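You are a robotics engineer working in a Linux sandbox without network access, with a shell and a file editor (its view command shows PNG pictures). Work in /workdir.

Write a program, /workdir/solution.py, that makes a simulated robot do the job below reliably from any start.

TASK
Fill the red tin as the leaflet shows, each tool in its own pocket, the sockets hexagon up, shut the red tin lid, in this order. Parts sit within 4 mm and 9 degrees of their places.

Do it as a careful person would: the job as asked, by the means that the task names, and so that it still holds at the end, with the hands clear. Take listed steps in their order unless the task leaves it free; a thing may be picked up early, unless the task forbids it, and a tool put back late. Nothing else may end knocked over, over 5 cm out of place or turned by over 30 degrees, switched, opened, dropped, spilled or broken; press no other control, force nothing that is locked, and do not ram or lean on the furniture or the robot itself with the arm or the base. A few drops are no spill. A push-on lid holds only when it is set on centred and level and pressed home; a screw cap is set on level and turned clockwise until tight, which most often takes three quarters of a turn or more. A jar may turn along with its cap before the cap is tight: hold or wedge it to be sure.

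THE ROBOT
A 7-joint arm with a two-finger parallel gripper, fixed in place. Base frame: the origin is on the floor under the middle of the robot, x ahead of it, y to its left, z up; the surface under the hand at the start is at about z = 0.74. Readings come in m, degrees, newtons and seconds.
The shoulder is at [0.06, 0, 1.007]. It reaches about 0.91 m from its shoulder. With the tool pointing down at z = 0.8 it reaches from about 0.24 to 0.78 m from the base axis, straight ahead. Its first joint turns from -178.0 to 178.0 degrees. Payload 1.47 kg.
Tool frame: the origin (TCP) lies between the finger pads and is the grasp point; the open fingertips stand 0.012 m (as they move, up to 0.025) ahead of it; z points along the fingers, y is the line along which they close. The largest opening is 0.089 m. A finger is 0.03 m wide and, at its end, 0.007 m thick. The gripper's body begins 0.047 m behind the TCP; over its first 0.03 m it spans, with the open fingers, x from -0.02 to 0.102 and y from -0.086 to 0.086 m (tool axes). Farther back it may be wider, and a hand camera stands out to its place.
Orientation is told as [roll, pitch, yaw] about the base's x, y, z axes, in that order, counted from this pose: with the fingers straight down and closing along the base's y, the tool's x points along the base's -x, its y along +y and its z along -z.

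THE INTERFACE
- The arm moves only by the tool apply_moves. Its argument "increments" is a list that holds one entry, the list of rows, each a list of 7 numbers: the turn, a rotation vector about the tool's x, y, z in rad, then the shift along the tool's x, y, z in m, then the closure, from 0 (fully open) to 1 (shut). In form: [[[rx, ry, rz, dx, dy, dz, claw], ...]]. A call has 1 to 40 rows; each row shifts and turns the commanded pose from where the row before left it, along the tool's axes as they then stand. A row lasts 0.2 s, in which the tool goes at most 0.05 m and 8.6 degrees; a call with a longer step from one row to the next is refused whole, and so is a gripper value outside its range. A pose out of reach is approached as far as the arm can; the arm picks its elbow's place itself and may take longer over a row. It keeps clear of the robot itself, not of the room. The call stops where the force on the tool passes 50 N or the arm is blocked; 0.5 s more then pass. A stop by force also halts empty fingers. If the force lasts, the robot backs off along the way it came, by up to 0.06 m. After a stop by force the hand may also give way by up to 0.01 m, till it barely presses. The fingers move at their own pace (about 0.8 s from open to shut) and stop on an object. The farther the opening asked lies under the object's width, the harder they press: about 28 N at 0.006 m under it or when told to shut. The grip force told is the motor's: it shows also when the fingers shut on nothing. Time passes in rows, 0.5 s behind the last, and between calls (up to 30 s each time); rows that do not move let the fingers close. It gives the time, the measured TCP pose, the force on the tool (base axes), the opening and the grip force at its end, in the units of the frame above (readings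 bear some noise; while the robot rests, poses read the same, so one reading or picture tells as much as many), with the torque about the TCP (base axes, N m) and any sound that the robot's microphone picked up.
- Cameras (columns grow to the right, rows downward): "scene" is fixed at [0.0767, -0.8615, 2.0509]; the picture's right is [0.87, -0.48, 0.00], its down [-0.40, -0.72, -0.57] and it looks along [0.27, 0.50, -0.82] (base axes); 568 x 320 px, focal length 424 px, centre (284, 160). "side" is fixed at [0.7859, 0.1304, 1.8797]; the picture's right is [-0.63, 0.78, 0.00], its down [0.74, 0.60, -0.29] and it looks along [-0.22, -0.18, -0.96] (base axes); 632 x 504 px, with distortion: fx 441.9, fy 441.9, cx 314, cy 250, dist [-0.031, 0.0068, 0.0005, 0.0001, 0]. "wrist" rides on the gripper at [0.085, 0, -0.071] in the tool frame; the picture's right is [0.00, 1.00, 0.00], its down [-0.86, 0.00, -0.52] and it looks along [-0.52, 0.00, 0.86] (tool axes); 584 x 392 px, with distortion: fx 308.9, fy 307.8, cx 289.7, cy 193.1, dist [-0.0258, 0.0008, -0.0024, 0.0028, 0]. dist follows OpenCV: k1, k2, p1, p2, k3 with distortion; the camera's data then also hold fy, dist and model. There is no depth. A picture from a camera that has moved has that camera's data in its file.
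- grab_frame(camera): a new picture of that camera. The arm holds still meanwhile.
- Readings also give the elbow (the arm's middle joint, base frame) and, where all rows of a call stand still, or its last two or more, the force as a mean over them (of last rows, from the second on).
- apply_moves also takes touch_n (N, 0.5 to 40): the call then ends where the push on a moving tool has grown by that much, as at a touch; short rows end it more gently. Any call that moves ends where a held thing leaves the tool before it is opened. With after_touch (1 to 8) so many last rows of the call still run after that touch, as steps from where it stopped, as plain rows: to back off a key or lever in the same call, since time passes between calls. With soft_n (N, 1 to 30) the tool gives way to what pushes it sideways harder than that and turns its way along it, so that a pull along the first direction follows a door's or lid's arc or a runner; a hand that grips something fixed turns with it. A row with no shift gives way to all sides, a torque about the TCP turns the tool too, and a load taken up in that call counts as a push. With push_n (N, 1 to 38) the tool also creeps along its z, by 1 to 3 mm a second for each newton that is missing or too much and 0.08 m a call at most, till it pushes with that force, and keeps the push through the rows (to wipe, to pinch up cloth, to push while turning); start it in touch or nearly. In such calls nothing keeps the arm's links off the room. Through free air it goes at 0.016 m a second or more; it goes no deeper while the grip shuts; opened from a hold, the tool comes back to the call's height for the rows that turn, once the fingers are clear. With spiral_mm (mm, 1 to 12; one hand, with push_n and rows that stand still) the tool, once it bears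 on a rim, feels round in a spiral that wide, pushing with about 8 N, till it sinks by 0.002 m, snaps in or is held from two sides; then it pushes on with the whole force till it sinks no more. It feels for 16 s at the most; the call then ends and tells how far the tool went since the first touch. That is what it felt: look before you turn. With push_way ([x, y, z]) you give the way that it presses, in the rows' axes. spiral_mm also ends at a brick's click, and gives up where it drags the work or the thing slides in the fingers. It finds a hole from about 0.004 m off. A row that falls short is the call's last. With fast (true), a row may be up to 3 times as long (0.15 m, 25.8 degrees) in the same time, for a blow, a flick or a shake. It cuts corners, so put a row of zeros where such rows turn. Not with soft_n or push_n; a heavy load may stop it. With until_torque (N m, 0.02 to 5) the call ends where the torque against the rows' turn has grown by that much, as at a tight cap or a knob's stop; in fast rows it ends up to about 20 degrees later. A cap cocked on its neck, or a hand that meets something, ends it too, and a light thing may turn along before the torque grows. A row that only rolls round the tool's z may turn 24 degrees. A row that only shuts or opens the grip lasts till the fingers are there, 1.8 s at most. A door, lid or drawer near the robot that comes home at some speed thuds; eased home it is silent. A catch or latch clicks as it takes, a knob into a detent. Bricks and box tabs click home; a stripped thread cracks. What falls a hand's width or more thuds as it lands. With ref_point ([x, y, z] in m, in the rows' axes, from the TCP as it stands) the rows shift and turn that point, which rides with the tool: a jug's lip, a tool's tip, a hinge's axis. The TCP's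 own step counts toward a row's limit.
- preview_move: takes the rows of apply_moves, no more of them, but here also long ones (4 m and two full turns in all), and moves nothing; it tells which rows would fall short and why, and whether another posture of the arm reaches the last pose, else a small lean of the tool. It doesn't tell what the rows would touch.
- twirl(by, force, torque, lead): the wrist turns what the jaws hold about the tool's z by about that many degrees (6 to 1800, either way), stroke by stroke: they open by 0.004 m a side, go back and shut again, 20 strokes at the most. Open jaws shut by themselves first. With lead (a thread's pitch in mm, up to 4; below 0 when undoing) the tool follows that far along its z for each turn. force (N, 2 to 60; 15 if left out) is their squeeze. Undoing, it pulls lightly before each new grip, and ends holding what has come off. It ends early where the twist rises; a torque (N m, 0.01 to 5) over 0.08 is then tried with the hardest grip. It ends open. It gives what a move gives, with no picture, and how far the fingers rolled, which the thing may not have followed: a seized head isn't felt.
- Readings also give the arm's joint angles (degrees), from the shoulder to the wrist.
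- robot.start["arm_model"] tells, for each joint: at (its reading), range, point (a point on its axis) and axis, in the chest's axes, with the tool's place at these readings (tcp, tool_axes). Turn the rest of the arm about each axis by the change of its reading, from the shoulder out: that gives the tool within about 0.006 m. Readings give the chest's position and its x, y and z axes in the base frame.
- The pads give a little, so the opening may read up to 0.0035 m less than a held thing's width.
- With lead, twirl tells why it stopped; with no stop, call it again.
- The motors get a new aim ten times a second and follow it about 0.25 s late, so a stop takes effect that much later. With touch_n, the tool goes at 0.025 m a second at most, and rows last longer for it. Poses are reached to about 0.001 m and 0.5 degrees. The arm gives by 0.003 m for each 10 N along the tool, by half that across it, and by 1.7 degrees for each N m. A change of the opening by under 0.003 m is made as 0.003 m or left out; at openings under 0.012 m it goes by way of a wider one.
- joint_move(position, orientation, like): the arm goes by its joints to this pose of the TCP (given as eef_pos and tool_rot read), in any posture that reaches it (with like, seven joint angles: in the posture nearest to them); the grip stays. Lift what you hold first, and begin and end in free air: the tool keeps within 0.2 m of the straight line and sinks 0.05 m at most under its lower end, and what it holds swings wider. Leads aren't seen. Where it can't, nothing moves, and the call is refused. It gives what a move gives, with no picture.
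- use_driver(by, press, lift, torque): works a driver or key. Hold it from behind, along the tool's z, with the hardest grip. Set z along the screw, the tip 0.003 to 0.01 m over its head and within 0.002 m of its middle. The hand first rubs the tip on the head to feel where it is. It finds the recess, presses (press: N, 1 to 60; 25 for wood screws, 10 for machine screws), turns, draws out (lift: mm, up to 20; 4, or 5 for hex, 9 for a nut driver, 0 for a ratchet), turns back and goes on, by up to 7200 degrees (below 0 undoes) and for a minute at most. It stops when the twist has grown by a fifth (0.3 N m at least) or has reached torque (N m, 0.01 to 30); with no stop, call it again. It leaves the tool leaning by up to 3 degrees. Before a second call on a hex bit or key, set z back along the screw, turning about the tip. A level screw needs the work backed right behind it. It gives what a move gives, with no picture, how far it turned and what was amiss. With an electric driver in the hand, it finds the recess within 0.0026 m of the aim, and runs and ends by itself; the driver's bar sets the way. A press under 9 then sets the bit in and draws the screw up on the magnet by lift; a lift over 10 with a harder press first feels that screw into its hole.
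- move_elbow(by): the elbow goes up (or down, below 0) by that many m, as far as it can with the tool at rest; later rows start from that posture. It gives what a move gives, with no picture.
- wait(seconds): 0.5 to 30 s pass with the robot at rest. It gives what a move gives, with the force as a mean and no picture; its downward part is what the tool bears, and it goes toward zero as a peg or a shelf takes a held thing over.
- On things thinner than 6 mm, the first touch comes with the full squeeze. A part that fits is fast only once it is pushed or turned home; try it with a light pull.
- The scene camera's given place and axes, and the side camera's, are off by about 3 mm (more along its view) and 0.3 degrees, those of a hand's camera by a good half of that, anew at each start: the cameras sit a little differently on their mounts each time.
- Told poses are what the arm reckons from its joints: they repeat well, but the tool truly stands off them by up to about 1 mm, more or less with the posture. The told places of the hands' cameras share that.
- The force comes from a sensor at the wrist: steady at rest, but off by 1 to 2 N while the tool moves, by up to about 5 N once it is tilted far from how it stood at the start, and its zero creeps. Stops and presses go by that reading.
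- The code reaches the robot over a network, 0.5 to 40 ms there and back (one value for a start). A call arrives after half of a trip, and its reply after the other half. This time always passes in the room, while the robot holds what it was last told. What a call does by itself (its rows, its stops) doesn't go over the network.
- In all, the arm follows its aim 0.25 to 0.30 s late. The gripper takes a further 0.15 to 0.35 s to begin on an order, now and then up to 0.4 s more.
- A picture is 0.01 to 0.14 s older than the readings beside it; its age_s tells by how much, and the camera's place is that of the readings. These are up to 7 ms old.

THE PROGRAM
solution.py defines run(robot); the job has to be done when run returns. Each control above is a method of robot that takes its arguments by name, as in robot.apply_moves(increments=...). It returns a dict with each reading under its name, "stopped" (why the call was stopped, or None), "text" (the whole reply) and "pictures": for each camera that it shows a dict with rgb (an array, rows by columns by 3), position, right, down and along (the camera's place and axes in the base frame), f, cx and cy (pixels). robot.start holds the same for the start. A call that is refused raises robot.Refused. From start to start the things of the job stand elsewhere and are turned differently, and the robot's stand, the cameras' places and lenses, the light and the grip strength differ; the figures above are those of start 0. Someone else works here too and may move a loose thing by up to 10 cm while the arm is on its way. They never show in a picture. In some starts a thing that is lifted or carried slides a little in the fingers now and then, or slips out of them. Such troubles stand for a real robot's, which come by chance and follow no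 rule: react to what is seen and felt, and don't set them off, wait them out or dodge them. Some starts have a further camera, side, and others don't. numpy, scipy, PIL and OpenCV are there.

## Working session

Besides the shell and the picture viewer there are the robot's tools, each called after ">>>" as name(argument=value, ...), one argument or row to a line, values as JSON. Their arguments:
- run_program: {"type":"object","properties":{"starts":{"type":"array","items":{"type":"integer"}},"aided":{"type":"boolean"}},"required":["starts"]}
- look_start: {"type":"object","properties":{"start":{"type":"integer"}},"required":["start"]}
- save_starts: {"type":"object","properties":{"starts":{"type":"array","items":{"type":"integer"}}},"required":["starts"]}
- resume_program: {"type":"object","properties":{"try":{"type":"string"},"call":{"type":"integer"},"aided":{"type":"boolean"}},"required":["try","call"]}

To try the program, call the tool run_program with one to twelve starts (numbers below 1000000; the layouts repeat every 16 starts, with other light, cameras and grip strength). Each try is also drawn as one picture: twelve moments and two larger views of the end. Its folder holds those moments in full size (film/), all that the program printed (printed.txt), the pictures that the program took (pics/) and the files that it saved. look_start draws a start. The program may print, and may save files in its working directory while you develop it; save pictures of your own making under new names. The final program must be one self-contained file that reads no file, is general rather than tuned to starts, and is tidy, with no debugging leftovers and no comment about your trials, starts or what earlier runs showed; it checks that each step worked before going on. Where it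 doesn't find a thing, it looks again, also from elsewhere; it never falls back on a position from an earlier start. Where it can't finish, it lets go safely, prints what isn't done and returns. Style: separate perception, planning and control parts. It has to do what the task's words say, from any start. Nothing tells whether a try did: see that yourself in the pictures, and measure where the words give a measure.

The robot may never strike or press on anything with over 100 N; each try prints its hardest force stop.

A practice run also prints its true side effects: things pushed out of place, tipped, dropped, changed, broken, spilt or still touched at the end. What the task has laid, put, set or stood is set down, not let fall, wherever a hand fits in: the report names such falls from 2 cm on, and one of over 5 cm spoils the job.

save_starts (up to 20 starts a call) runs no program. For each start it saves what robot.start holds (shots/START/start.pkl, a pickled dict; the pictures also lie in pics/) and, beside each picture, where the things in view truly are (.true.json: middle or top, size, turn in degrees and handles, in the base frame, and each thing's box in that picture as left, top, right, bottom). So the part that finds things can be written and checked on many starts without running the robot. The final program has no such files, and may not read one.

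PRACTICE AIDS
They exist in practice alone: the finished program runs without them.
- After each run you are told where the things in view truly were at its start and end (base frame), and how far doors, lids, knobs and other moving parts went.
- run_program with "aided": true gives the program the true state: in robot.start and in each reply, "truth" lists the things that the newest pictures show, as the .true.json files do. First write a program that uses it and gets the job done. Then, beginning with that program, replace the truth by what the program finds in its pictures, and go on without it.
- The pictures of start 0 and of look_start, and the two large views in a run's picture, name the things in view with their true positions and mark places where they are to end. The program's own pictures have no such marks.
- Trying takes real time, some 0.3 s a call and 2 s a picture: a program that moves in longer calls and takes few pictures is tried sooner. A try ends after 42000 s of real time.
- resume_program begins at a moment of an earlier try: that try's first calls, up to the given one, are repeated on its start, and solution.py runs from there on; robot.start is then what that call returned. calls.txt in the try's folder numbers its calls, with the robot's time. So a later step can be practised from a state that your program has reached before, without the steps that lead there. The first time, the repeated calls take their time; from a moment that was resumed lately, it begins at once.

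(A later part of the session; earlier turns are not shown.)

```bash
cd /workdir && cat dev/build.sh && dev/build.sh dev/spy.py && wc -l solution.py src/* && cat dev/spy.py && cat dev/an.sh dev/sh.sh
```

```text
#!/bin/sh
cd /workdir; cat src/[a-y]_*.py $@ > solution.py; python3 -m py_compile solution.py && (python3 -m pyflakes solution.py 2>/dev/null; wc -l solution.py)
2117 solution.py
  2117 solution.py
   143 src/a_geometry.py
   162 src/b_kit.py
   187 src/c_views.py
   179 src/d_evidence.py
   188 src/e_parts.py
   196 src/f_details.py
   446 src/p_planning.py
    96 src/r_arm.py
   361 src/s_job.py
    74 src/t_lid.py
  4149 total


# ---- development wrapper
import pickle,sys,inspect,time as _time
np.set_printoptions(precision=1,suppress=True,linewidth=200)
PIC_LIMIT=480
LOG=open('log.txt','w'); SPY=[None]
NUM={'twenty-two':22,'nineteen':19,'seventeen':17,'fifteen':15,'fourteen':14,'thirteen':13,'twelve':12,'eleven':11,'ten':10}
def kind_of(name):
    w=name.split()
    if 'leaflet' in name: return None
    if 'socket' in name: return next(k for k in SOCKETS if int(k.name[:2])==NUM[w[0]])
    if w[-1]=='bit': return next(k for k in BITS if k.colour==w[0])
    if w[-1]=='ratchet': return RATCHETS[w[0]=='small']
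    if w[-1]=='extension': return EXTENSIONS[w[0]=='short']
def say(*a): print('##',*a,file=LOG); LOG.flush()
def where():
    names=[f.function for f in inspect.stack(0)]
    return next((n for n in ('check_seat','check_tin','study','survey','pick_up','insert','get_bearings','shut_lid') if n in names),'other').replace('_','')
class Spy:
    def __init__(s,robot):
        s.r=robot; s.start=robot.start; s.Refused=robot.Refused; s.truth={}; s.n=0; s.last=robot.start; s.take(robot.start); s.calls=0; s.kind='none'; s.job=None
    def take(s,d):
        for t in d.get('truth') or []: s.truth[t['name']]=dict(t,seen=s.n)
    def __getattr__(s,name):
        def call(**kw):
            if s.n>=PIC_LIMIT: raise Stop()
            d=getattr(s.r,name)(**kw); s.calls+=1
            if name=='grab_frame':
                s.n+=1; s.take(d); p=dict(d['pictures'][kw['camera']]); p.update(truth=dict(s.truth),n=s.n,width=s.last['gripper_width'],eef_pos=s.last['eef_pos'],tool_rot=s.last['tool_rot'],call=s.calls)
                j=s.job; p['parts']=[(q.kind.name,q.pose.p,q.pose.x) for q in j.parts()]; p['held']=j.held and (j.held.kind.name,j.held.pose.p,j.held.pose.x)
                tag=s.kind+'_'+where(); pickle.dump(p,open(f'{s.n:03d}_{tag}.pkl','wb')); print(s.calls,'pic',s.n,tag,file=LOG)
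            else:
                s.last=d
                extra={k:v for k,v in d.items() if k not in ('stopped','text','time','eef_pos','tool_rot','contact_force','wrist_torque','gripper_width','grip_force','joint angles','elbow','chest position','chest axes','truth','pictures','arm_model','mean force') and not k.startswith('joints allow')}
                print(s.calls,name[:5],len(kw.get('increments',[[]])[0]),{k:v for k,v in kw.items() if k not in('increments','position','orientation','like')} or '','t',d['time'],d['eef_pos'],d['tool_rot'],'F',d['contact_force'],'w',d['gripper_width'],d['grip_force'],np.round(d['joint angles']).astype(int).tolist(),(d['stopped'] or '')[:70],extra or '',file=LOG)
            LOG.flush()
            return d
        return call
def _desc(p):
    j=SPY[0].job; s='%s %s ax %s'%(p.kind.name,j.tin.local(p.pose.p)*1e3,np.round(p.pose.x,2).tolist())
    T=[(np.linalg.norm(np.array(t['centre'])-p.pose.p),n,t) for n,t in SPY[0].truth.items() if kind_of(n)]
    if T:
        _,n,t=min(T,key=lambda x:x[0]); s+=' | true %s e %s yaw %s tilt %s'%(kind_of(n).name,(p.pose.p-t['centre'])*1e3,t['yaw'],t['tilt'])
    return s
def _after(owner,name,report):
    inner=getattr(owner,name) if owner else globals()[name]
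    def outer(*a,**k):
        t=_time.process_time(); r=inner(*a,**k)
        try: line=report(r,*a)
        except Exception as e: line='REPORT FAILED %r'%e
        if line: say(name,line,'(%.0fs)'%(_time.process_time()-t) if _time.process_time()-t>4 else '')
        return r
    setattr(owner,name,outer) if owner else globals().__setitem__(name,outer)
def _setback(s,*a): Exception.__init__(s,*a); say('SETBACK',SPY[0].kind,*a,'call',SPY[0].calls,'pic',SPY[0].n,[f.function for f in inspect.stack(0)[1:5]])
Setback.__init__=_setback
_put=Job.put_away
def _put2(s,k): SPY[0].kind=k.name.replace(' ','')[:9]; _put(s,k)
Job.put_away=_put2
def _dump(r,s):
    b=s.bench; pickle.dump((s.arm.mount,b.tin.p,b.tin.R,b.wood,b.tints,[(f.frame.p,f.frame.R,f.half) for f in b.fittings]),open('cal.pickle','wb'))
    return '%d loose, %d missing, rough: %s'%(len(s.loose),len(s.missing),'; '.join(x.part.kind.name[:9]+str(np.round(s.tin.local(x.part.pose.p)[:2]*1e3).astype(int)) for x in s.loose if not x.studied))
_after(Job,'survey',_dump)
_after(None,'calibrate',lambda r,*a:'mount %s tin %s misfit %.2f'%(r[0]*1e3,r[1].p*1e3,r[2]))
_after(Job,'feel_foam',lambda r,*a:str(r))
_after(None,'study',lambda r,v,b,place,*a:'%d views '%len(v)+('NOTHING at %s'%(b.tin.local(place)*1e3) if r is None else _desc(r.part)+' '+' '.join('%.1f/%.1f'%(d*1e3,w**-.5*1e3) for d,w in r.rings)))
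_after(None,'confirm',lambda r,v,b,s,*a:('' if r else 'REFUTED ')+_desc(s.part)+' '+' '.join('%.1f/%.1f'%(d*1e3,w**-.5*1e3) for d,w in s.rings[-1:]))
_after(None,'plan_step',lambda r,sc,st,p,*a:'NOPLAN '+_desc(p) if r is None else '%s %s pick %s place %s w %.1f o %.1f goal %s'%('SEAT' if r.to_seat else 'VIA',p.kind.name,angles_of(r.pick.R).round(),angles_of(r.place.R).round(),r.width*1e3,r.opening*1e3,sc.tin.local(r.goal.p)*1e3))
_after(Job,'lower',lambda r,*a:'short %.1f'%(r*1e3))
_after(None,'relocate_tin',lambda r,v,t,*a:str((r.p-t.p)*1e3))
_after(None,'in_its_seat',lambda r,v,b,k,*a:('' if r else 'NOTSEATED ')+where()+' '+_desc(Part(k,b.tin@k.seat)))
_after(None,'lid_angle',lambda r,*a:str(r)); _after(None,'swing_lid',lambda r,*a:str(r)); _after(None,'press_lid',lambda r,*a:str(r))
_init=Job.__init__
def _init2(s,r): _init(s,r); SPY[0].job=s
Job.__init__=_init2
_run=run
class Stop(BaseException): pass
def run(robot):
    SPY[0]=Spy(robot)
    try: _run(SPY[0])
    except Stop: say('CUT OFF')
    except Exception:
        import traceback; say('CRASH',traceback.format_exc()[-900:].replace('\n',' | '))
    say('CPU',round(_time.process_time())); say('END',SPY[0].calls,'calls',SPY[0].n,'pics',SPY[0].last['time'],'s')
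_after(None,'plan_drag',lambda r,sc,st,p,*a:'NODRAG '+_desc(p) if r is None else 'DRAG %s tool %s pull %s'%(_desc(p),angles_of(r[0].R).round(),r[1]*1e3))
#!/bin/sh
# anomalies of runs
for d in "$@"; do echo "== $d"; grep '^##' $d/log.txt | cut -c4- | sed 's/ mm socket/s/g; s/  */ /g; s/\[ /[/g' | python3 -c "
import sys,re
last=None;n=0
for l in sys.stdin:
    bad=any(w in l for w in ('SETBACK','NOTHING','NOPLAN','NOTSEATED','REFUTED','END','False','None','CRASH','CUT OFF','REPORT')) or re.match(r'lower short ([2-9]|\d\d)',l) or (l.startswith('survey') and last)
    if l.startswith('survey'): last=1; l=l[:110]+'\n'
    if bad:
        n+=1
        if n<${MAXL:-25} or 'END' in l: print(l.rstrip()[:1000 if 'CRASH' in l else 170])
"; done
#!/bin/sh
# condensed ## log with picture numbers
grep -E '^##|pic ' $1/log.txt | sed 's/^## //; s/ mm socket/s/g; s/  */ /g; s/\[ /[/g; s/ax \[0.0, 0.0, 1.0\] //' | awk '/ pic /{if($2=="pic"){printf "p%s ",$3; next}} {print}' | cut -c1-${W:-190}
```

```bash
cd /workdir && cat src/s_job.py
```

```text
# ======================================================================================
# Control: the job
# ======================================================================================

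HOME = Pose(np.array([0.52, 0.0, 1.12]), attitude(180, 20))
STEPS_PER_TOOL = 12
TOUCH = 3.0
# Camera places over the tin, with the tool's yaw and pitch, that tell the camera's mount from the tin's place.
CALIBRATION_VIEWS = (((0, 0, 0.22), 180, 15), ((-0.015, -0.14, 0.18), 90, 0), ((-0.015, -0.02, 0.18), 90, 0),
                     ((-0.015, 0.04, 0.18), 270, 0), ((-0.015, 0.16, 0.18), 270, 0))
SURVEY_PLACES = ([(0.14, 0.24), (0.14, 0.42)] + [(-0.03, v) for v in (0.44, 0.22, 0, -0.22, -0.44)]
                 + [(0.14, -0.24), (0.14, -0.42)] + [(-0.2, v) for v in (-0.44, -0.22, 0, 0.22, 0.44)])


class Job:
    """Keeps track of where the tools are and brings them into the tin one by one."""

    def __init__(self, robot):
        self.arm = Arm(robot)
        self.bench = None
        self.loose, self.seated = [], {}
        self.held = None            # the part between the fingers, in the tool's frame
        self.vain_surveys = 0

    @property
    def tin(self):
        return self.bench.tin

    @property
    def missing(self):
        return [kind for kind in LEAFLET_ORDER if kind not in self.seated]

    def parts(self, but=None):
        return [sighting.part for sighting in self.loose if sighting is not but] + list(self.seated.values())

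    def scene(self, but=None, lid_angle=LID_OPEN):
        return Scene(self.tin, self.parts(but), self.bench.fittings, lid_angle)

    # ---------------------------------------------------------------------- moving about

    def go(self, goal, scene=None, opening=None):
        """Travel to a tool pose, the empty fingers opening as given on the way."""
        arm, scene = self.arm, scene or self.scene()
        widest = max(arm.opening, opening or 0)
        if self.held is None and 25 < arm.swivel < 70:
            arm.raise_elbow()
        way = scene.route(arm.aim, goal, widest, self.held)
        if self.held is None and (way is None or arm.swivel > 35):
            arm.travel(scene.route(arm.aim, HOME, arm.opening) or [arm.aim.moved(UP * 0.12)])
            arm.unwind(HOME)
            way = scene.route(HOME, goal, widest if opening is None else opening)
        if way is None:
            raise Setback("there is no clear way for the arm")
        arm.travel(way, opening=opening)

    def look_at(self, target, directions, distance, count=1):
        """So many views of a place, from the first directions that the camera can get to and that lie well apart."""
        views, taken, scene = [], [], self.scene()
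        for direction in directions:
            if len(views) < count and all(angle_between(direction, other) > 17 for other in taken):
                tool = scene.lookout(target, direction, distance, self.arm.aim)
                if tool is not None:
                    with suppress(Setback):
                        self.go(tool, scene, FULL_OPENING)
                        views.append(self.arm.look())
                        taken.append(direction)
        return views

    def look_closely(self, sighting):
        """Views from round a standing part, or across and along a lying one; from new sides after a failed grip."""
        part, anew = sighting.part, turn(UP, 20 * len(sighting.failed_grips))
        if part.standing:
            directions = sight_lines(anew @ self.tin.x, (100, 180, -100, 45, -45, 140, -140, 0))
            return self.look_at(part.pose.p + UP * 0.01, directions, 0.165, 3)
        directions = sight_lines(anew @ part.pose.y, (0, 90, 180, 270, 45, 135, 225, 315))
        return self.look_at(part.pose.p, directions, 0.21 if part.kind.half_length > 0.05 else 0.165, 4)

    def look_into_tin(self, place, distance):
        return self.look_at(self.tin.point(place), sight_lines(self.tin.x, (-140, 70, 140, -70, 180), 0.6), distance, 2)

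    # ---------------------------------------------------------------------- finding things

    def get_bearings(self):
        """Find the tin, and measure its place together with the hand camera's mount."""
        arm = self.arm
        arm.set_opening(FULL_OPENING)
        for shift in ((0, 0, 0), (0, -0.15, 0), (0, 0.15, 0), (-0.08, -0.3, 0), (-0.08, 0.3, 0), (0.04, 0, -0.06)):
            arm.unwind(HOME.moved(shift))
            tin = find_tin(arm.look())
            if tin is None:
                continue
            self.bench, views = Bench(tin), []
            for camera, yaw, pitch in CALIBRATION_VIEWS:
                axes = tin.R @ attitude(yaw, pitch)
                with suppress(Setback):
                    self.go(Pose(tin.point(camera) - axes @ CAMERA_MOUNT, axes))
                    views.append(arm.look())
            _, tin, misfit = calibrate(views, tin)
            if misfit < 0.6:
                self.bench = Bench(tin)
                arm.mount, tin, _ = calibrate(views, tin, self.feel_foam())
                self.bench = Bench(tin, tints=foam_tints([View(v.picture, v.opening, arm.mount) for v in views], tin))
                return
        raise Setback("the tin was not found")

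    def feel_foam(self):
        """The foam's height by touch, or None if nothing is felt about where it was seen."""
        spot = Pose(self.tin.point((0, -0.045, fingertip_reach(0))), self.tin.R @ attitude(270))
        self.go(spot.moved(UP * 0.03), opening=0)
        self.arm.shift(-UP * 0.02)
        left = self.arm.feel(spot.moved(-UP * 6 * MM), TOUCH, 2 * MM)
        height = self.arm.pose.p[2] - fingertip_reach(0)
        self.arm.shift(UP * 0.04)
        return height if 0 < left < 12 * MM else None

    def survey(self):
        """Look over the whole table for tools that are not accounted for; each time from other places."""
        offset = 0.06 * circle(3)[self.vain_surveys % 3] * (self.vain_surveys > 0)
        height = 0.3 - 0.03 * self.vain_surveys
        directions = [UP] + sight_lines(-self.tin.x, (0, 60, -60), 0.3)
        views = [view for u, v in SURVEY_PLACES
                 for view in self.look_at(self.tin.point((u, v, TABLE_W)) + offset, directions, height)]
        if not self.bench.fittings:
            self.bench = replace(self.bench, wood=wood_tone(views, self.tin))
            self.bench = replace(self.bench, fittings=find_fittings([Evidence(view, self.bench) for view in views], self.tin))
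        found = find_parts(views, self.bench, WORK_AREA, self.missing, self.parts())
        self.loose += [Sighting(match.part) for match in found]

    def study(self, sighting):
        """Replace a sighting by what a close look shows there."""
        views = self.look_closely(sighting)
        self.loose.remove(sighting)
        closer = study(views, self.bench, sighting.part.pose.p, self.missing, self.parts()) if views else None
        if closer:
            self.loose.append(replace(closer, failed_grips=sighting.failed_grips))

    def study_all(self, wanted):
        for sighting in sorted(self.loose, key=lambda s: s.part.pose.p[1]):
            if wanted(sighting.part) and not sighting.studied:
                self.study(sighting)

    def take_stock(self, kind):
        """The missing kinds that this one could be mistaken for, and close sightings of them."""
        def alike(other):
            return other is kind or (kind.upright and other.family == kind.family)

        kinds, surveyed = list(filter(alike, self.missing)), False
        while True:
            self.study_all(lambda part: alike(part.kind))
            sightings = [sighting for sighting in self.loose if alike(sighting.part.kind)]
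            if len([s for s in sightings if len(s.failed_grips) < 4]) >= len(kinds):
                self.vain_surveys = 0
                return kinds, sightings
            self.vain_surveys += surveyed
            if self.vain_surveys >= 4:
                return kinds, sightings
            if self.vain_surveys == 1:
                self.study_all(lambda part: True)       # it may have been taken for a tool of another family
            if self.vain_surveys == 2:
                self.loose = [s for s in self.loose if s.given_up]
            self.survey()
            surveyed = True

    # ---------------------------------------------------------------------- handling a tool

    def pick_up(self, sighting, transfer):
        """Take the part; False if the last look before the grip gives reason to think again."""
        arm, seen_at = self.arm, sighting.part.pose.p
        self.go(transfer.pick.moved(-transfer.pick.z * APPROACH), self.scene(sighting), transfer.opening)
        if not confirm(arm.look(), self.bench, sighting, self.parts(sighting)):
            raise Setback("the tool is no longer where it was seen")
        if transfer.to_seat and self.choose(transfer.part.kind) is not sighting:
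            return False
        shift = sighting.part.pose.p - seen_at
        if arm.feel(transfer.pick.moved(shift), TOUCH, 4 * MM) > 2.5 * MM:
            raise Setback("the fingers met something on their way to the tool")
        if transfer.part.kind.family == "bit" and not transfer.part.standing:
            self.skim_ground()
        arm.set_opening(0)
        if abs(arm.opening - transfer.width) > (1.5 if transfer.to_seat else 4) * MM:
            arm.set_opening(transfer.opening)
            raise Setback("the fingers did not close on the tool as they should")
        self.held = gripped(transfer.part.kind, arm.pose.inverse() @ transfer.part.pose.moved(shift))
        self.loose.remove(sighting)
        arm.shift(UP * LIFT)
        return True

    def skim_ground(self):
        """Bring the fingertips right down to the ground, so that they get under a thin part's middle."""
        planned = self.arm.aim
        if not self.arm.feel(planned.moved(-UP * 5 * MM), TOUCH, 1.5 * MM):
            self.arm.travel([planned])

    def draw_out(self, sighting):
        """Press the closed fingertips on a lying part and draw it into the open. False if there is no way to."""
        arm, part = self.arm, sighting.part
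        drag = plan_drag(self.scene(sighting), HOME, part)
        if drag is None:
            return False
        touch, pull = drag
        with suppress(Setback):
            self.go(touch.moved(UP * HOVER - touch.z * APPROACH), opening=0)
            if arm.feel(touch.moved(UP * HOVER), TOUCH, 4 * MM) < 2 * MM:
                stages = int(np.linalg.norm(pull) / (10 * MM)) + 1
                for _ in range(stages):
                    arm.feel(Pose(np.r_[arm.aim.p[:2], touch.p[2] - 10 * MM], touch.R), TOUCH, 1.5 * MM)
                    arm.shift(-UP * 1.5 * MM)
                    arm.feel(arm.aim.moved(pull / stages), 15, 4 * MM)
                    arm.shift(UP * 2.5 * MM)
                part = Part(part.kind, part.pose.moved((arm.pose.p - touch.p) * (0.85, 0.85, 0)))
            arm.shift(UP * HOVER - touch.z * APPROACH)
        self.loose.remove(sighting)
        self.loose.append(Sighting(part))
        return True

    def lower(self, tool, step=2.5 * MM):
        """Lower the load until it or a finger is borne; returns how far that is above the given pose."""
        self.arm.feel(tool.moved(-UP * 5 * MM), TOUCH, step)
        if self.arm.opening < 3 * MM:
            raise Setback("the tool slipped out of the fingers")
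        return self.arm.pose.p[2] - tool.p[2]

    def release(self):
        part, self.held = Part(self.held.kind, self.arm.pose @ self.held.pose), None
        self.arm.set_opening(self.arm.opening + RELEASE_ROOM)
        self.arm.shift(UP * 0.035)
        return part

    def set_down(self, place):
        """Set the load down on bare ground; it will be looked at afresh."""
        self.go(place.moved(UP * ABOVE))
        self.arm.shift(UP * (8 * MM - ABOVE))
        self.lower(place, 2 * MM)
        self.loose.append(Sighting(self.release()))

    def insert(self, transfer):
        """Put the load into its pocket, feeling round for it if need be, and let go."""
        arm, kind = self.arm, self.held.kind
        self.go(transfer.place.moved(UP * ABOVE))
        marks = [index for index, colour in enumerate([None] * len(SOCKETS) + list(RING_TABLE))
                 if all(other.colour != colour for other in self.seated)]
        goal = relocate_tin(arm.look(), self.tin, marks) @ self.tin.inverse() @ transfer.goal
        place = transfer.place.moved(goal.p - (transfer.place @ self.held.pose).p)
        depth = kind.sink - (transfer.goal.p - self.tin.point(kind.seat.p))[2]

        def tap(offset):
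            arm.travel([place.moved(offset + UP * (depth + 4 * MM))], 0.012)
            return self.lower(place.moved(offset))

        offsets, shorts = search_offsets(kind, goal), []
        for offset in offsets:
            shorts.append(tap(offset))
            if shorts[-1] < (depth - 3 * MM if kind.upright else 1.6 * MM):
                break
        else:
            offset = offsets[np.argmin(shorts)]
            shorts.append(tap(offset))
            if shorts[-1] > 3 * MM:
                arm.shift(UP * LIFT)
                raise Setback("the tool does not go into its pocket")
        if shorts[-1] > 1.6 * MM:
            arm.feel(place.moved(offset), 12, 2 * MM)
        self.release()

    def check_seat(self, kind):
        """Look into a pocket and note whether its tool is there."""
        part = Part(kind, self.tin @ kind.seat)
        self.seated.pop(kind, None)
        others = self.parts()
        views = self.look_into_tin(kind.seat.p, 0.21 if kind.half_length > 0.05 else 0.18)
        if views and in_its_seat(views, self.bench, kind, others):
            self.seated[kind] = part
        return kind in self.seated

    def let_go(self):
        """After a setback: set down what is still held, on bare ground if it can be, and lift the hand clear."""
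        arm = self.arm
        if self.held is not None and arm.opening > 3 * MM:
            with suppress(Setback):
                part = Part(self.held.kind, arm.pose @ self.held.pose)
                place = next(iter(refuges(self.scene(), arm.aim, part, arm.opening)), None)
                if place is not None:
                    self.set_down(place)
        if self.held is not None and arm.opening > 3 * MM:
            with suppress(Setback):
                self.lower(Pose(np.r_[arm.aim.p[:2], self.tin.p[2] + TABLE_W], arm.aim.R))
                self.loose.append(Sighting(self.release()))
        if self.held is not None:
            for sighting in self.loose:
                sighting.studied &= bool(np.linalg.norm((sighting.part.pose.p - arm.pose.p)[:2]) > 0.05)
        self.held = None
        with suppress(Setback):
            arm.shift(UP * max(self.tin.p[2] + 0.07 - arm.aim.p[2], 0))

    def choose(self, kind):
        """The sighting to handle next for the sake of this kind. Fallen sockets are stood up before any is sized."""
        kinds, sightings = self.take_stock(kind)
        fallen = [s for s in sightings if kind.family == "socket" and s.part.fallen and not s.given_up]
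        return fallen[0] if fallen else identify(sightings, kinds, self.bench).get(kind)

    def carry_out(self, sighting, transfer):
        """Make one transfer; True if the part may now be in its pocket."""
        try:
            if not self.pick_up(sighting, transfer):
                return False
            if transfer.to_seat:
                self.insert(transfer)
            else:
                self.set_down(transfer.place)
            return transfer.to_seat
        except Setback:
            sighting.studied = False
            sighting.failed_grips.append(transfer.pick)
            lost_at_seat = self.held is not None and np.linalg.norm(self.arm.pose.p - transfer.place.p) < 0.05
            self.let_go()
            return lost_at_seat and transfer.to_seat

    def put_away(self, kind):
        """Bring one tool into its pocket, by way of as many other moves as that takes."""
        for sighting in self.loose:
            sighting.out_of_reach = False
        for _ in range(STEPS_PER_TOOL):
            sighting = self.choose(kind)
            if sighting is None or sighting.given_up:
                return
            part = sighting.part if sighting.part.fallen else Part(kind, sighting.part.pose)
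            if part.kind is kind and part.at_home(self.tin):
                self.loose.remove(sighting)
                self.seated[kind] = part
                return
            self.study_all(lambda other: np.linalg.norm(other.pose.p - part.pose.p) < 0.05 and other.kind.upright)
            transfer = plan_step(self.scene(sighting), HOME, part, sighting.failed_grips)
            if not part.standing and (transfer is None or len(sighting.failed_grips) == 2) and self.draw_out(sighting):
                continue
            sighting.out_of_reach = transfer is None
            if transfer and self.carry_out(sighting, transfer) and self.check_seat(kind):
                return

    def fill(self):
        """Go through the leaflet's steps, then over the tin, and make up for what is amiss."""
        for _ in range(2):
            for step in LEAFLET_STEPS:
                for kind in step * 2:       # what was hemmed in at first may be free once the others have gone
                    if kind not in self.seated:
                        self.put_away(kind)
            self.check_tin()
            if not self.missing:
                return
            self.loose, self.vain_surveys = [], 0

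    def check_tin(self):
        """Look over the whole tin, and more closely into each pocket that does not seem to hold its tool."""
        for middle in (-0.08, 0.08):
            views = self.look_into_tin((0, middle, 0), 0.23)
            for kind in LEAFLET_ORDER:
                if (kind.seat.p[1] > 0) == (middle > 0):
                    others = [part for part in self.seated.values() if part.kind is not kind]
                    if kind not in self.seated or not views or not in_its_seat(views, self.bench, kind, others):
                        self.check_seat(kind)
```

```bash
cd /workdir && cat src/t_lid.py src/r_arm.py src/b_kit.py
```

```text
# ======================================================================================
# Control: the lid
# ======================================================================================

PRESS_SPOT = np.array([-140 * MM, 0, LID_DEPTH])        # in the lid's frame
LID_BALANCED, LID_AJAR = 80.0, 4.0


def see_lid(job, expected):
    """The lid's angle from a look from above: the expected one, unless the picture clearly says otherwise."""
    job.go(Pose(job.tin.point((-0.1, 0, 0.3)), job.tin.R @ attitude(180, 25)), job.scene(lid_angle=expected), FULL_OPENING)
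    seen = lid_angle(job.arm.look(), job.tin)
    return expected if abs(seen - expected) < 6 else seen


def swing_lid(job, start, end):
    """Take the lid by the edges of its tab and swing it. False if the tab isn't there."""
    arm, tools = job.arm, lid_swing(job.tin, start, end)
    if tools is None:
        raise Setback("the lid is out of reach")
    job.go(tools[0], job.scene(lid_angle=start), TAB_WIDTH + 10 * MM)
    if arm.feel(tools[1], 4, 4 * MM) < 3 * MM:
        arm.set_opening(0)
    holding = abs(arm.opening - TAB_WIDTH) < 4 * MM
    if holding:
        arm.send(tools[2:-1] + [tools[-2]], soft_n=5)
    arm.set_opening(TAB_WIDTH + 10 * MM)
    arm.shift(tools[-1].p - tools[-2].p if holding else tools[0].p - tools[1].p)
    return holding


def press_lid(job, latched):
    """Press the lid down with the closed fingers, harder each time, until it has clicked and stays down."""
    arm, clicks = job.arm, job.arm.clicks
    home = Pose(lid_frame(job.tin, 0).point(PRESS_SPOT) + UP * fingertip_reach(0), job.tin.R @ attitude(180))
    job.go(home.moved(UP * 0.07), job.scene(lid_angle=15), 0)
    for force in (10, 22, 38):
        arm.feel(home.moved(-UP * 0.025), force)
        arm.shift(UP * 0.015)
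        arm.feel(home.moved(-UP * 5 * MM), 2, 1.5 * MM)
        down = abs(arm.pose.p[2] - home.p[2]) < 1.8 * MM
        if down and (latched or arm.clicks > clicks):
            break
    arm.shift(UP * 0.12)
    return down


def shut_lid(job):
    """Swing the lid over, ease it down with a second grip, and press it home."""
    angle, clicks = LID_OPEN, job.arm.clicks
    for miss in (0, 0, 0, 2, -2, 4, -4):
        angle = see_lid(job, angle)
        if angle < 15:
            return press_lid(job, job.arm.clicks > clicks)
        end = LID_BALANCED if angle > 95 else LID_AJAR
        with suppress(Setback):
            angle = end if swing_lid(job, angle + miss, end) else angle
    return False


def run(robot):
    job, shut = Job(robot), False
    try:
        job.get_bearings()
        job.fill()
        shut = not job.missing and shut_lid(job)
    except (Setback, robot.Refused) as trouble:
        print(f"Stopped: {trouble}")
        if job.bench is not None:
            job.let_go()
    if job.missing:
        print("Not in the tin: " + ", ".join(kind.name for kind in job.missing))
    if not shut:
        print("The lid is not shut.")
# ======================================================================================
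# Control: the arm
# ======================================================================================

class Setback(Exception):
    """A step did not work; the job looks again and goes on from what it finds."""


class Arm:
    """Moves the tool through poses in the base frame and keeps track of the commanded pose."""

    def __init__(self, robot):
        self.robot, self.reading = robot, robot.start
        self.aim, self.claw = self.pose, 1 - self.opening / FULL_OPENING
        self.mount = np.zeros(6)
        self.clicks = 0

    @property
    def pose(self):
        roll, pitch, yaw = self.reading["tool_rot"]
        return Pose(np.array(self.reading["eef_pos"], float), attitude(yaw, pitch, roll))

    @property
    def opening(self):
        return self.reading["gripper_width"]

    def look(self):
        return View(self.robot.grab_frame(camera="wrist")["pictures"]["wrist"], self.opening, self.mount)

    def send(self, poses, **options):
        """Run through the poses, one a row. False if the robot stopped on the way."""
        rows, last = [], self.aim
        for pose in poses:
            step, last = last.inverse() @ pose, pose
            rows.append([*Rotation.from_matrix(step.R).as_rotvec().tolist(), *step.p.tolist(), float(self.claw)])
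        for first in range(0, len(rows), 40):
            self.reading = self.robot.apply_moves(increments=[rows[first:first + 40]], **options)
            self.clicks += "click" in str(self.reading.get("heard"))
            if self.reading["stopped"]:
                self.aim = self.pose
                return False
        off = last.inverse() @ self.pose
        if np.linalg.norm(off.p) > 3 * MM or Rotation.from_matrix(off.R).magnitude() > np.radians(1.2):
            self.aim = self.pose
        elif np.linalg.norm(last.p - self.aim.p) > 2 * MM:
            self.aim = last.moved((self.pose.p - last.p) / 2)
        else:
            self.aim = last
        return np.linalg.norm(off.p) < 6 * MM

    def travel(self, waypoints, step=0.035, opening=None):
        """Go through free air, pausing at each corner so that it is not cut, and come out with that opening."""
        poses, last = [], self.aim
        if opening is not None and abs(opening - self.opening) > 2 * MM:
            self.travel(waypoints[:1], step)
            self.set_opening(opening)
            waypoints, last = waypoints[1:], self.aim
        for point in waypoints:
            leg = between(last, point, step)
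            if np.linalg.norm(point.p - last.p) > 0.2 * MM or not np.allclose(point.R, last.R, atol=1e-3):
                poses += leg + [point]
            last = point
        if not self.send(poses + [last]):
            raise Setback(f"the arm fell short of its way ({self.reading['stopped'] or 'out of reach'})")

    def shift(self, by, step=0.012):
        self.travel([self.aim.moved(by)], step)

    def feel(self, target, force=3.0, step=3 * MM):
        """Move straight to a pose until something is touched. Returns how much of the way was left."""
        start, way = self.aim, unit(target.p - self.aim.p)
        if self.send(between(start, target, step), touch_n=force):
            return 0.0
        return max((target.p - self.pose.p) @ way, 0.0)

    def set_opening(self, opening):
        self.claw = float(np.clip(1 - opening / FULL_OPENING, 0, 1))
        self.send([self.aim])

    def unwind(self, tool):
        """Go to a pose in free air by the joints, into the plain posture with the elbow up."""
        yaw, pitch, roll = angles_of(tool.R)
        self.reading = self.robot.joint_move(position=tool.p.tolist(), orientation=[roll, pitch, yaw],
                                             like=posture([tool])[0][0].tolist())
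        self.aim = self.pose if self.reading["stopped"] else tool

    @property
    def swivel(self):
        """How far the elbow has swung aside."""
        return abs(self.reading["joint angles"][2])

    def raise_elbow(self):
        self.reading = self.robot.move_elbow(by=0.2)
        self.aim = self.pose


# ======================================================================================
# The kit. Places are given in the tin's frame: the origin lies in the middle of the
# foam's top, u runs toward the hinge, v along it, and w upward.
# ======================================================================================

NOMINAL_TABLE_Z = 0.74
TABLE_W, BOARD_W, RIM_W = -29.3 * MM, -17.3 * MM, 2.7 * MM
TIN_HALF = np.array([80, 146]) * MM
BOARD_MIDDLE, BOARD_HALF = np.array([62, 0]) * MM, np.array([160, 360]) * MM
TROUGH, TROUGH_W = np.array([-68.0, 31.4, 26.0, 79.5]) * MM, -12 * MM     # room for the fingers: its u and v limits
LEAFLET_FOOT_U, LEAFLET_LEAN, WALL_U, WALL_V = 228 * MM, 28.0, 430 * MM, 605 * MM
LEAFLET_FROM_V = 170 * MM
RACK_HEIGHT, REST_HEIGHT = 11 * MM, 15 * MM       # of the wooden fittings on the board
RACK_HOLE = 9 * MM                                # its depth
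RACK_LENGTH = 60 * MM                             # a fitting longer than this is the rack for the bits
HINGE = np.array([81 * MM, 0, RIM_W])
LID_OPEN, LID_LENGTH, LID_DEPTH = 130.0, 161 * MM, 24.2 * MM
TAB, TAB_WIDTH = np.array([-167.5, 0, 5]) * MM, 34 * MM     # the tab, in the lid's frame

# Size, outer diameter, diameter along the middle of the rim, v of the pocket and v of its printed number, in mm.
SOCKET_TABLE = ((22, 29.7, 27.7, 119.7, 119.76), (19, 26.1, 24.05, 81.9, 81.54), (17, 23.7, 21.55, 47.2, 47.34),
                (15, 21.4, 19.2, 14.9, 14.52), (14, 20.1, 18.0, -15.6, -16.03), (13, 18.8, 16.65, -44.8, -45.26),
                (12, 17.8, 15.55, -72.85, -73.22), (11, 17.0, 14.5, -100.05, -100.11), (10, 16.2, 13.5, -126.4, -126.85))
SOCKET_U, NUMBER_U = 57.9, 37.4
RING_TABLE = {"red": (16, -78), "yellow": (16, -102), "green": (16, -126),
              "blue": (-16, -78), "orange": (-16, -102), "white": (-16, -126)}
RING_RADIUS, RING_HOLE = 8 * MM, 4.05 * MM
NUMBER_MARKS = np.array([(NUMBER_U, row[-1], 0) for row in SOCKET_TABLE]) * MM
RING_MARKS = np.array([(u, v, 0) for u, v in RING_TABLE.values()]) * MM
MARKS = np.vstack([NUMBER_MARKS, RING_MARKS])


@dataclass(frozen=True, eq=False)
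class Kind:
    """One tool of the set. Its own x axis points to the hexagon, tip, head or collar."""
    name: str
    family: str
    body: np.ndarray        # cylinders along the axis: from, to, radius
    seat: Pose              # where it belongs, in the tin's frame
    sink: float             # how deep it lies in the foam there
    grip_width: float       # the opening read when it is held
    grip_at: float = 0.0    # where along the axis a long tool is held
    head: tuple = ()        # a ratchet's head: place along the axis, radius, half height
    ring: float = 0.0       # a socket's diameter along the middle of its rim
    colour: str = ""

    @property
    def upright(self):
        return self.family in ("socket", "bit")

    @property
    def half_length(self):
        return -self.body[0, 0]

    @property
    def radius(self):
        return self.body[:, 2].max()


def make_kind(name, family, body, centre, axis, sink, grip_width, grip_at=0, head=(), **more):
    return Kind(name, family, np.array(body, float) * MM, Pose.along(np.array(centre) * MM, axis),
                sink * MM, grip_width * MM, grip_at * MM, tuple(x * MM for x in head), **more)


SOCKETS = [make_kind(f"{size} mm socket", "socket", [(-15, 15, d / 2)], (SOCKET_U, v, 3), UP, 12, d + 0.1, ring=ring * MM)
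           for size, d, ring, v, _ in SOCKET_TABLE]
BITS = [make_kind(f"{colour} bit", "bit", [(-15, 4.5, 3.5), (4.5, 15, 2.3)], (u, v, 5), UP, 10, 6.8, colour=colour)
        for colour, (u, v) in RING_TABLE.items()]
RATCHETS = [make_kind("large ratchet", "ratchet", [(-92.5, -17, 7.5), (-17, 61, 5.7)], (14.1, 43.1, -1),
                      (0, -1, 0), 8.5, 14.9, -20.5, (76.5, 16, 7.5)),
            make_kind("small ratchet", "ratchet", [(-70, -13, 6), (-13, 46, 4.6)], (-20.05, 63.6, -1),
                      (0, 1, 0), 7, 11.9, -20, (58, 12, 6))]
EXTENSIONS = [make_kind("long extension", "extension", [(-75, -64, 4.9), (-64, 51, 5.6), (51, 75, 8.65)],
                        (-51.9, 59.8, -0.3), (0, 1, 0), 9, 10.8, -3),
              make_kind("short extension", "extension", [(-37.5, -26.5, 4.9), (-26.5, 13.5, 5.6), (13.5, 37.5, 8.65)],
                        (-51.9, -79.5, -0.3), (0, 1, 0), 9, 10.8, -6)]
LEAFLET_STEPS = [SOCKETS[:4], SOCKETS[4:], BITS, RATCHETS, EXTENSIONS]
LEAFLET_ORDER = [kind for step in LEAFLET_STEPS for kind in step]


@dataclass(frozen=True, eq=False)
class Part:
    """A tool and where it is."""
    kind: Kind
    pose: Pose

    @property
    def standing(self):
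        return abs(self.pose.x[2]) > 0.8

    @property
    def fallen(self):
        """Whether a socket or bit lies on its side or stands on its head."""
        return self.kind.upright and self.pose.x[2] <= 0.8

    def reversed(self):
        return Part(self.kind, Pose.along(self.pose.p, -self.pose.x))

    def at_home(self, tin):
        """Whether it is down in its pocket, the right way round."""
        seat = tin @ self.kind.seat
        off = self.pose.p - seat.p
        askew = angle_between(self.pose.x, seat.x) > (9 if self.kind.upright else 4.5)
        return np.linalg.norm(off[:2]) < 4 * MM and -5 * MM < off[2] < 3 * MM and not askew


def part_solids(part):
    """Cylinders that make up a part."""
    solids = [Solid.between(part.pose, (a, -r, -r), (b, r, r), round=True) for a, b, r in part.kind.body]
    if part.kind.head:
        place, radius, half = part.kind.head
        drive = part.pose @ Pose(np.array([place, 0, 0]), turn((0, 1, 0), -90))
        solids.append(Solid.between(drive, (-half, -radius, -radius), (21 * MM, radius, radius), round=True))
    return solids


def floor_level(uv, foam=0.0):
    """The w of the foam, the board or the table at these places of the tin's frame."""
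    uv = np.asarray(uv)[..., :2]
    in_tin = np.all(np.abs(uv) < TIN_HALF, axis=-1)
    on_board = np.all(np.abs(uv - BOARD_MIDDLE) < BOARD_HALF, axis=-1)
    return np.where(in_tin, foam, np.where(on_board, BOARD_W, TABLE_W))


def is_rack(fitting):
    return fitting.half.max() > RACK_LENGTH / 2


def lid_frame(tin, angle):
    """The lid at an angle: x runs from its free edge to the hinge, z out of its top."""
    return tin @ Pose(HINGE, turn((0, 1, 0), angle))


def board_solid(tin):
    return Solid.between(tin, (*(BOARD_MIDDLE - BOARD_HALF), TABLE_W), (*(BOARD_MIDDLE + BOARD_HALF), BOARD_W))


def tin_solid(tin):
    return Solid.between(tin, (*-TIN_HALF, BOARD_W), (*TIN_HALF, RIM_W))


def lid_solid(tin, angle):
    return Solid.between(lid_frame(tin, angle), (-LID_LENGTH, -TIN_HALF[1], 0), (0, TIN_HALF[1], LID_DEPTH))


def leaflet_solid(tin, v_from=-WALL_V):
    foot = tin @ Pose(np.array([LEAFLET_FOOT_U, 0, TABLE_W]), turn((0, 1, 0), LEAFLET_LEAN))
    return Solid.between(foot, (0, v_from, 0), (0.1, WALL_V, 0.31))


# The hand, in the tool's frame.
FULL_OPENING = 88.8 * MM
PAD_HALF, FINGER_END = 15 * MM, 7 * MM       # half of a finger's width, and its thickness at the end
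CAMERA_MOUNT = np.array([0.0857, 0.0, -0.0713])
CAMERA_LOOKS = unit(np.array([-0.52, 0.0, 0.86]))


def fingertip_reach(opening):
    """How far the fingertips stand ahead of the TCP; they swing on links."""
    return np.sqrt(0.055 ** 2 - (0.035465 - (FULL_OPENING - opening) / 2) ** 2) - 0.0299
```

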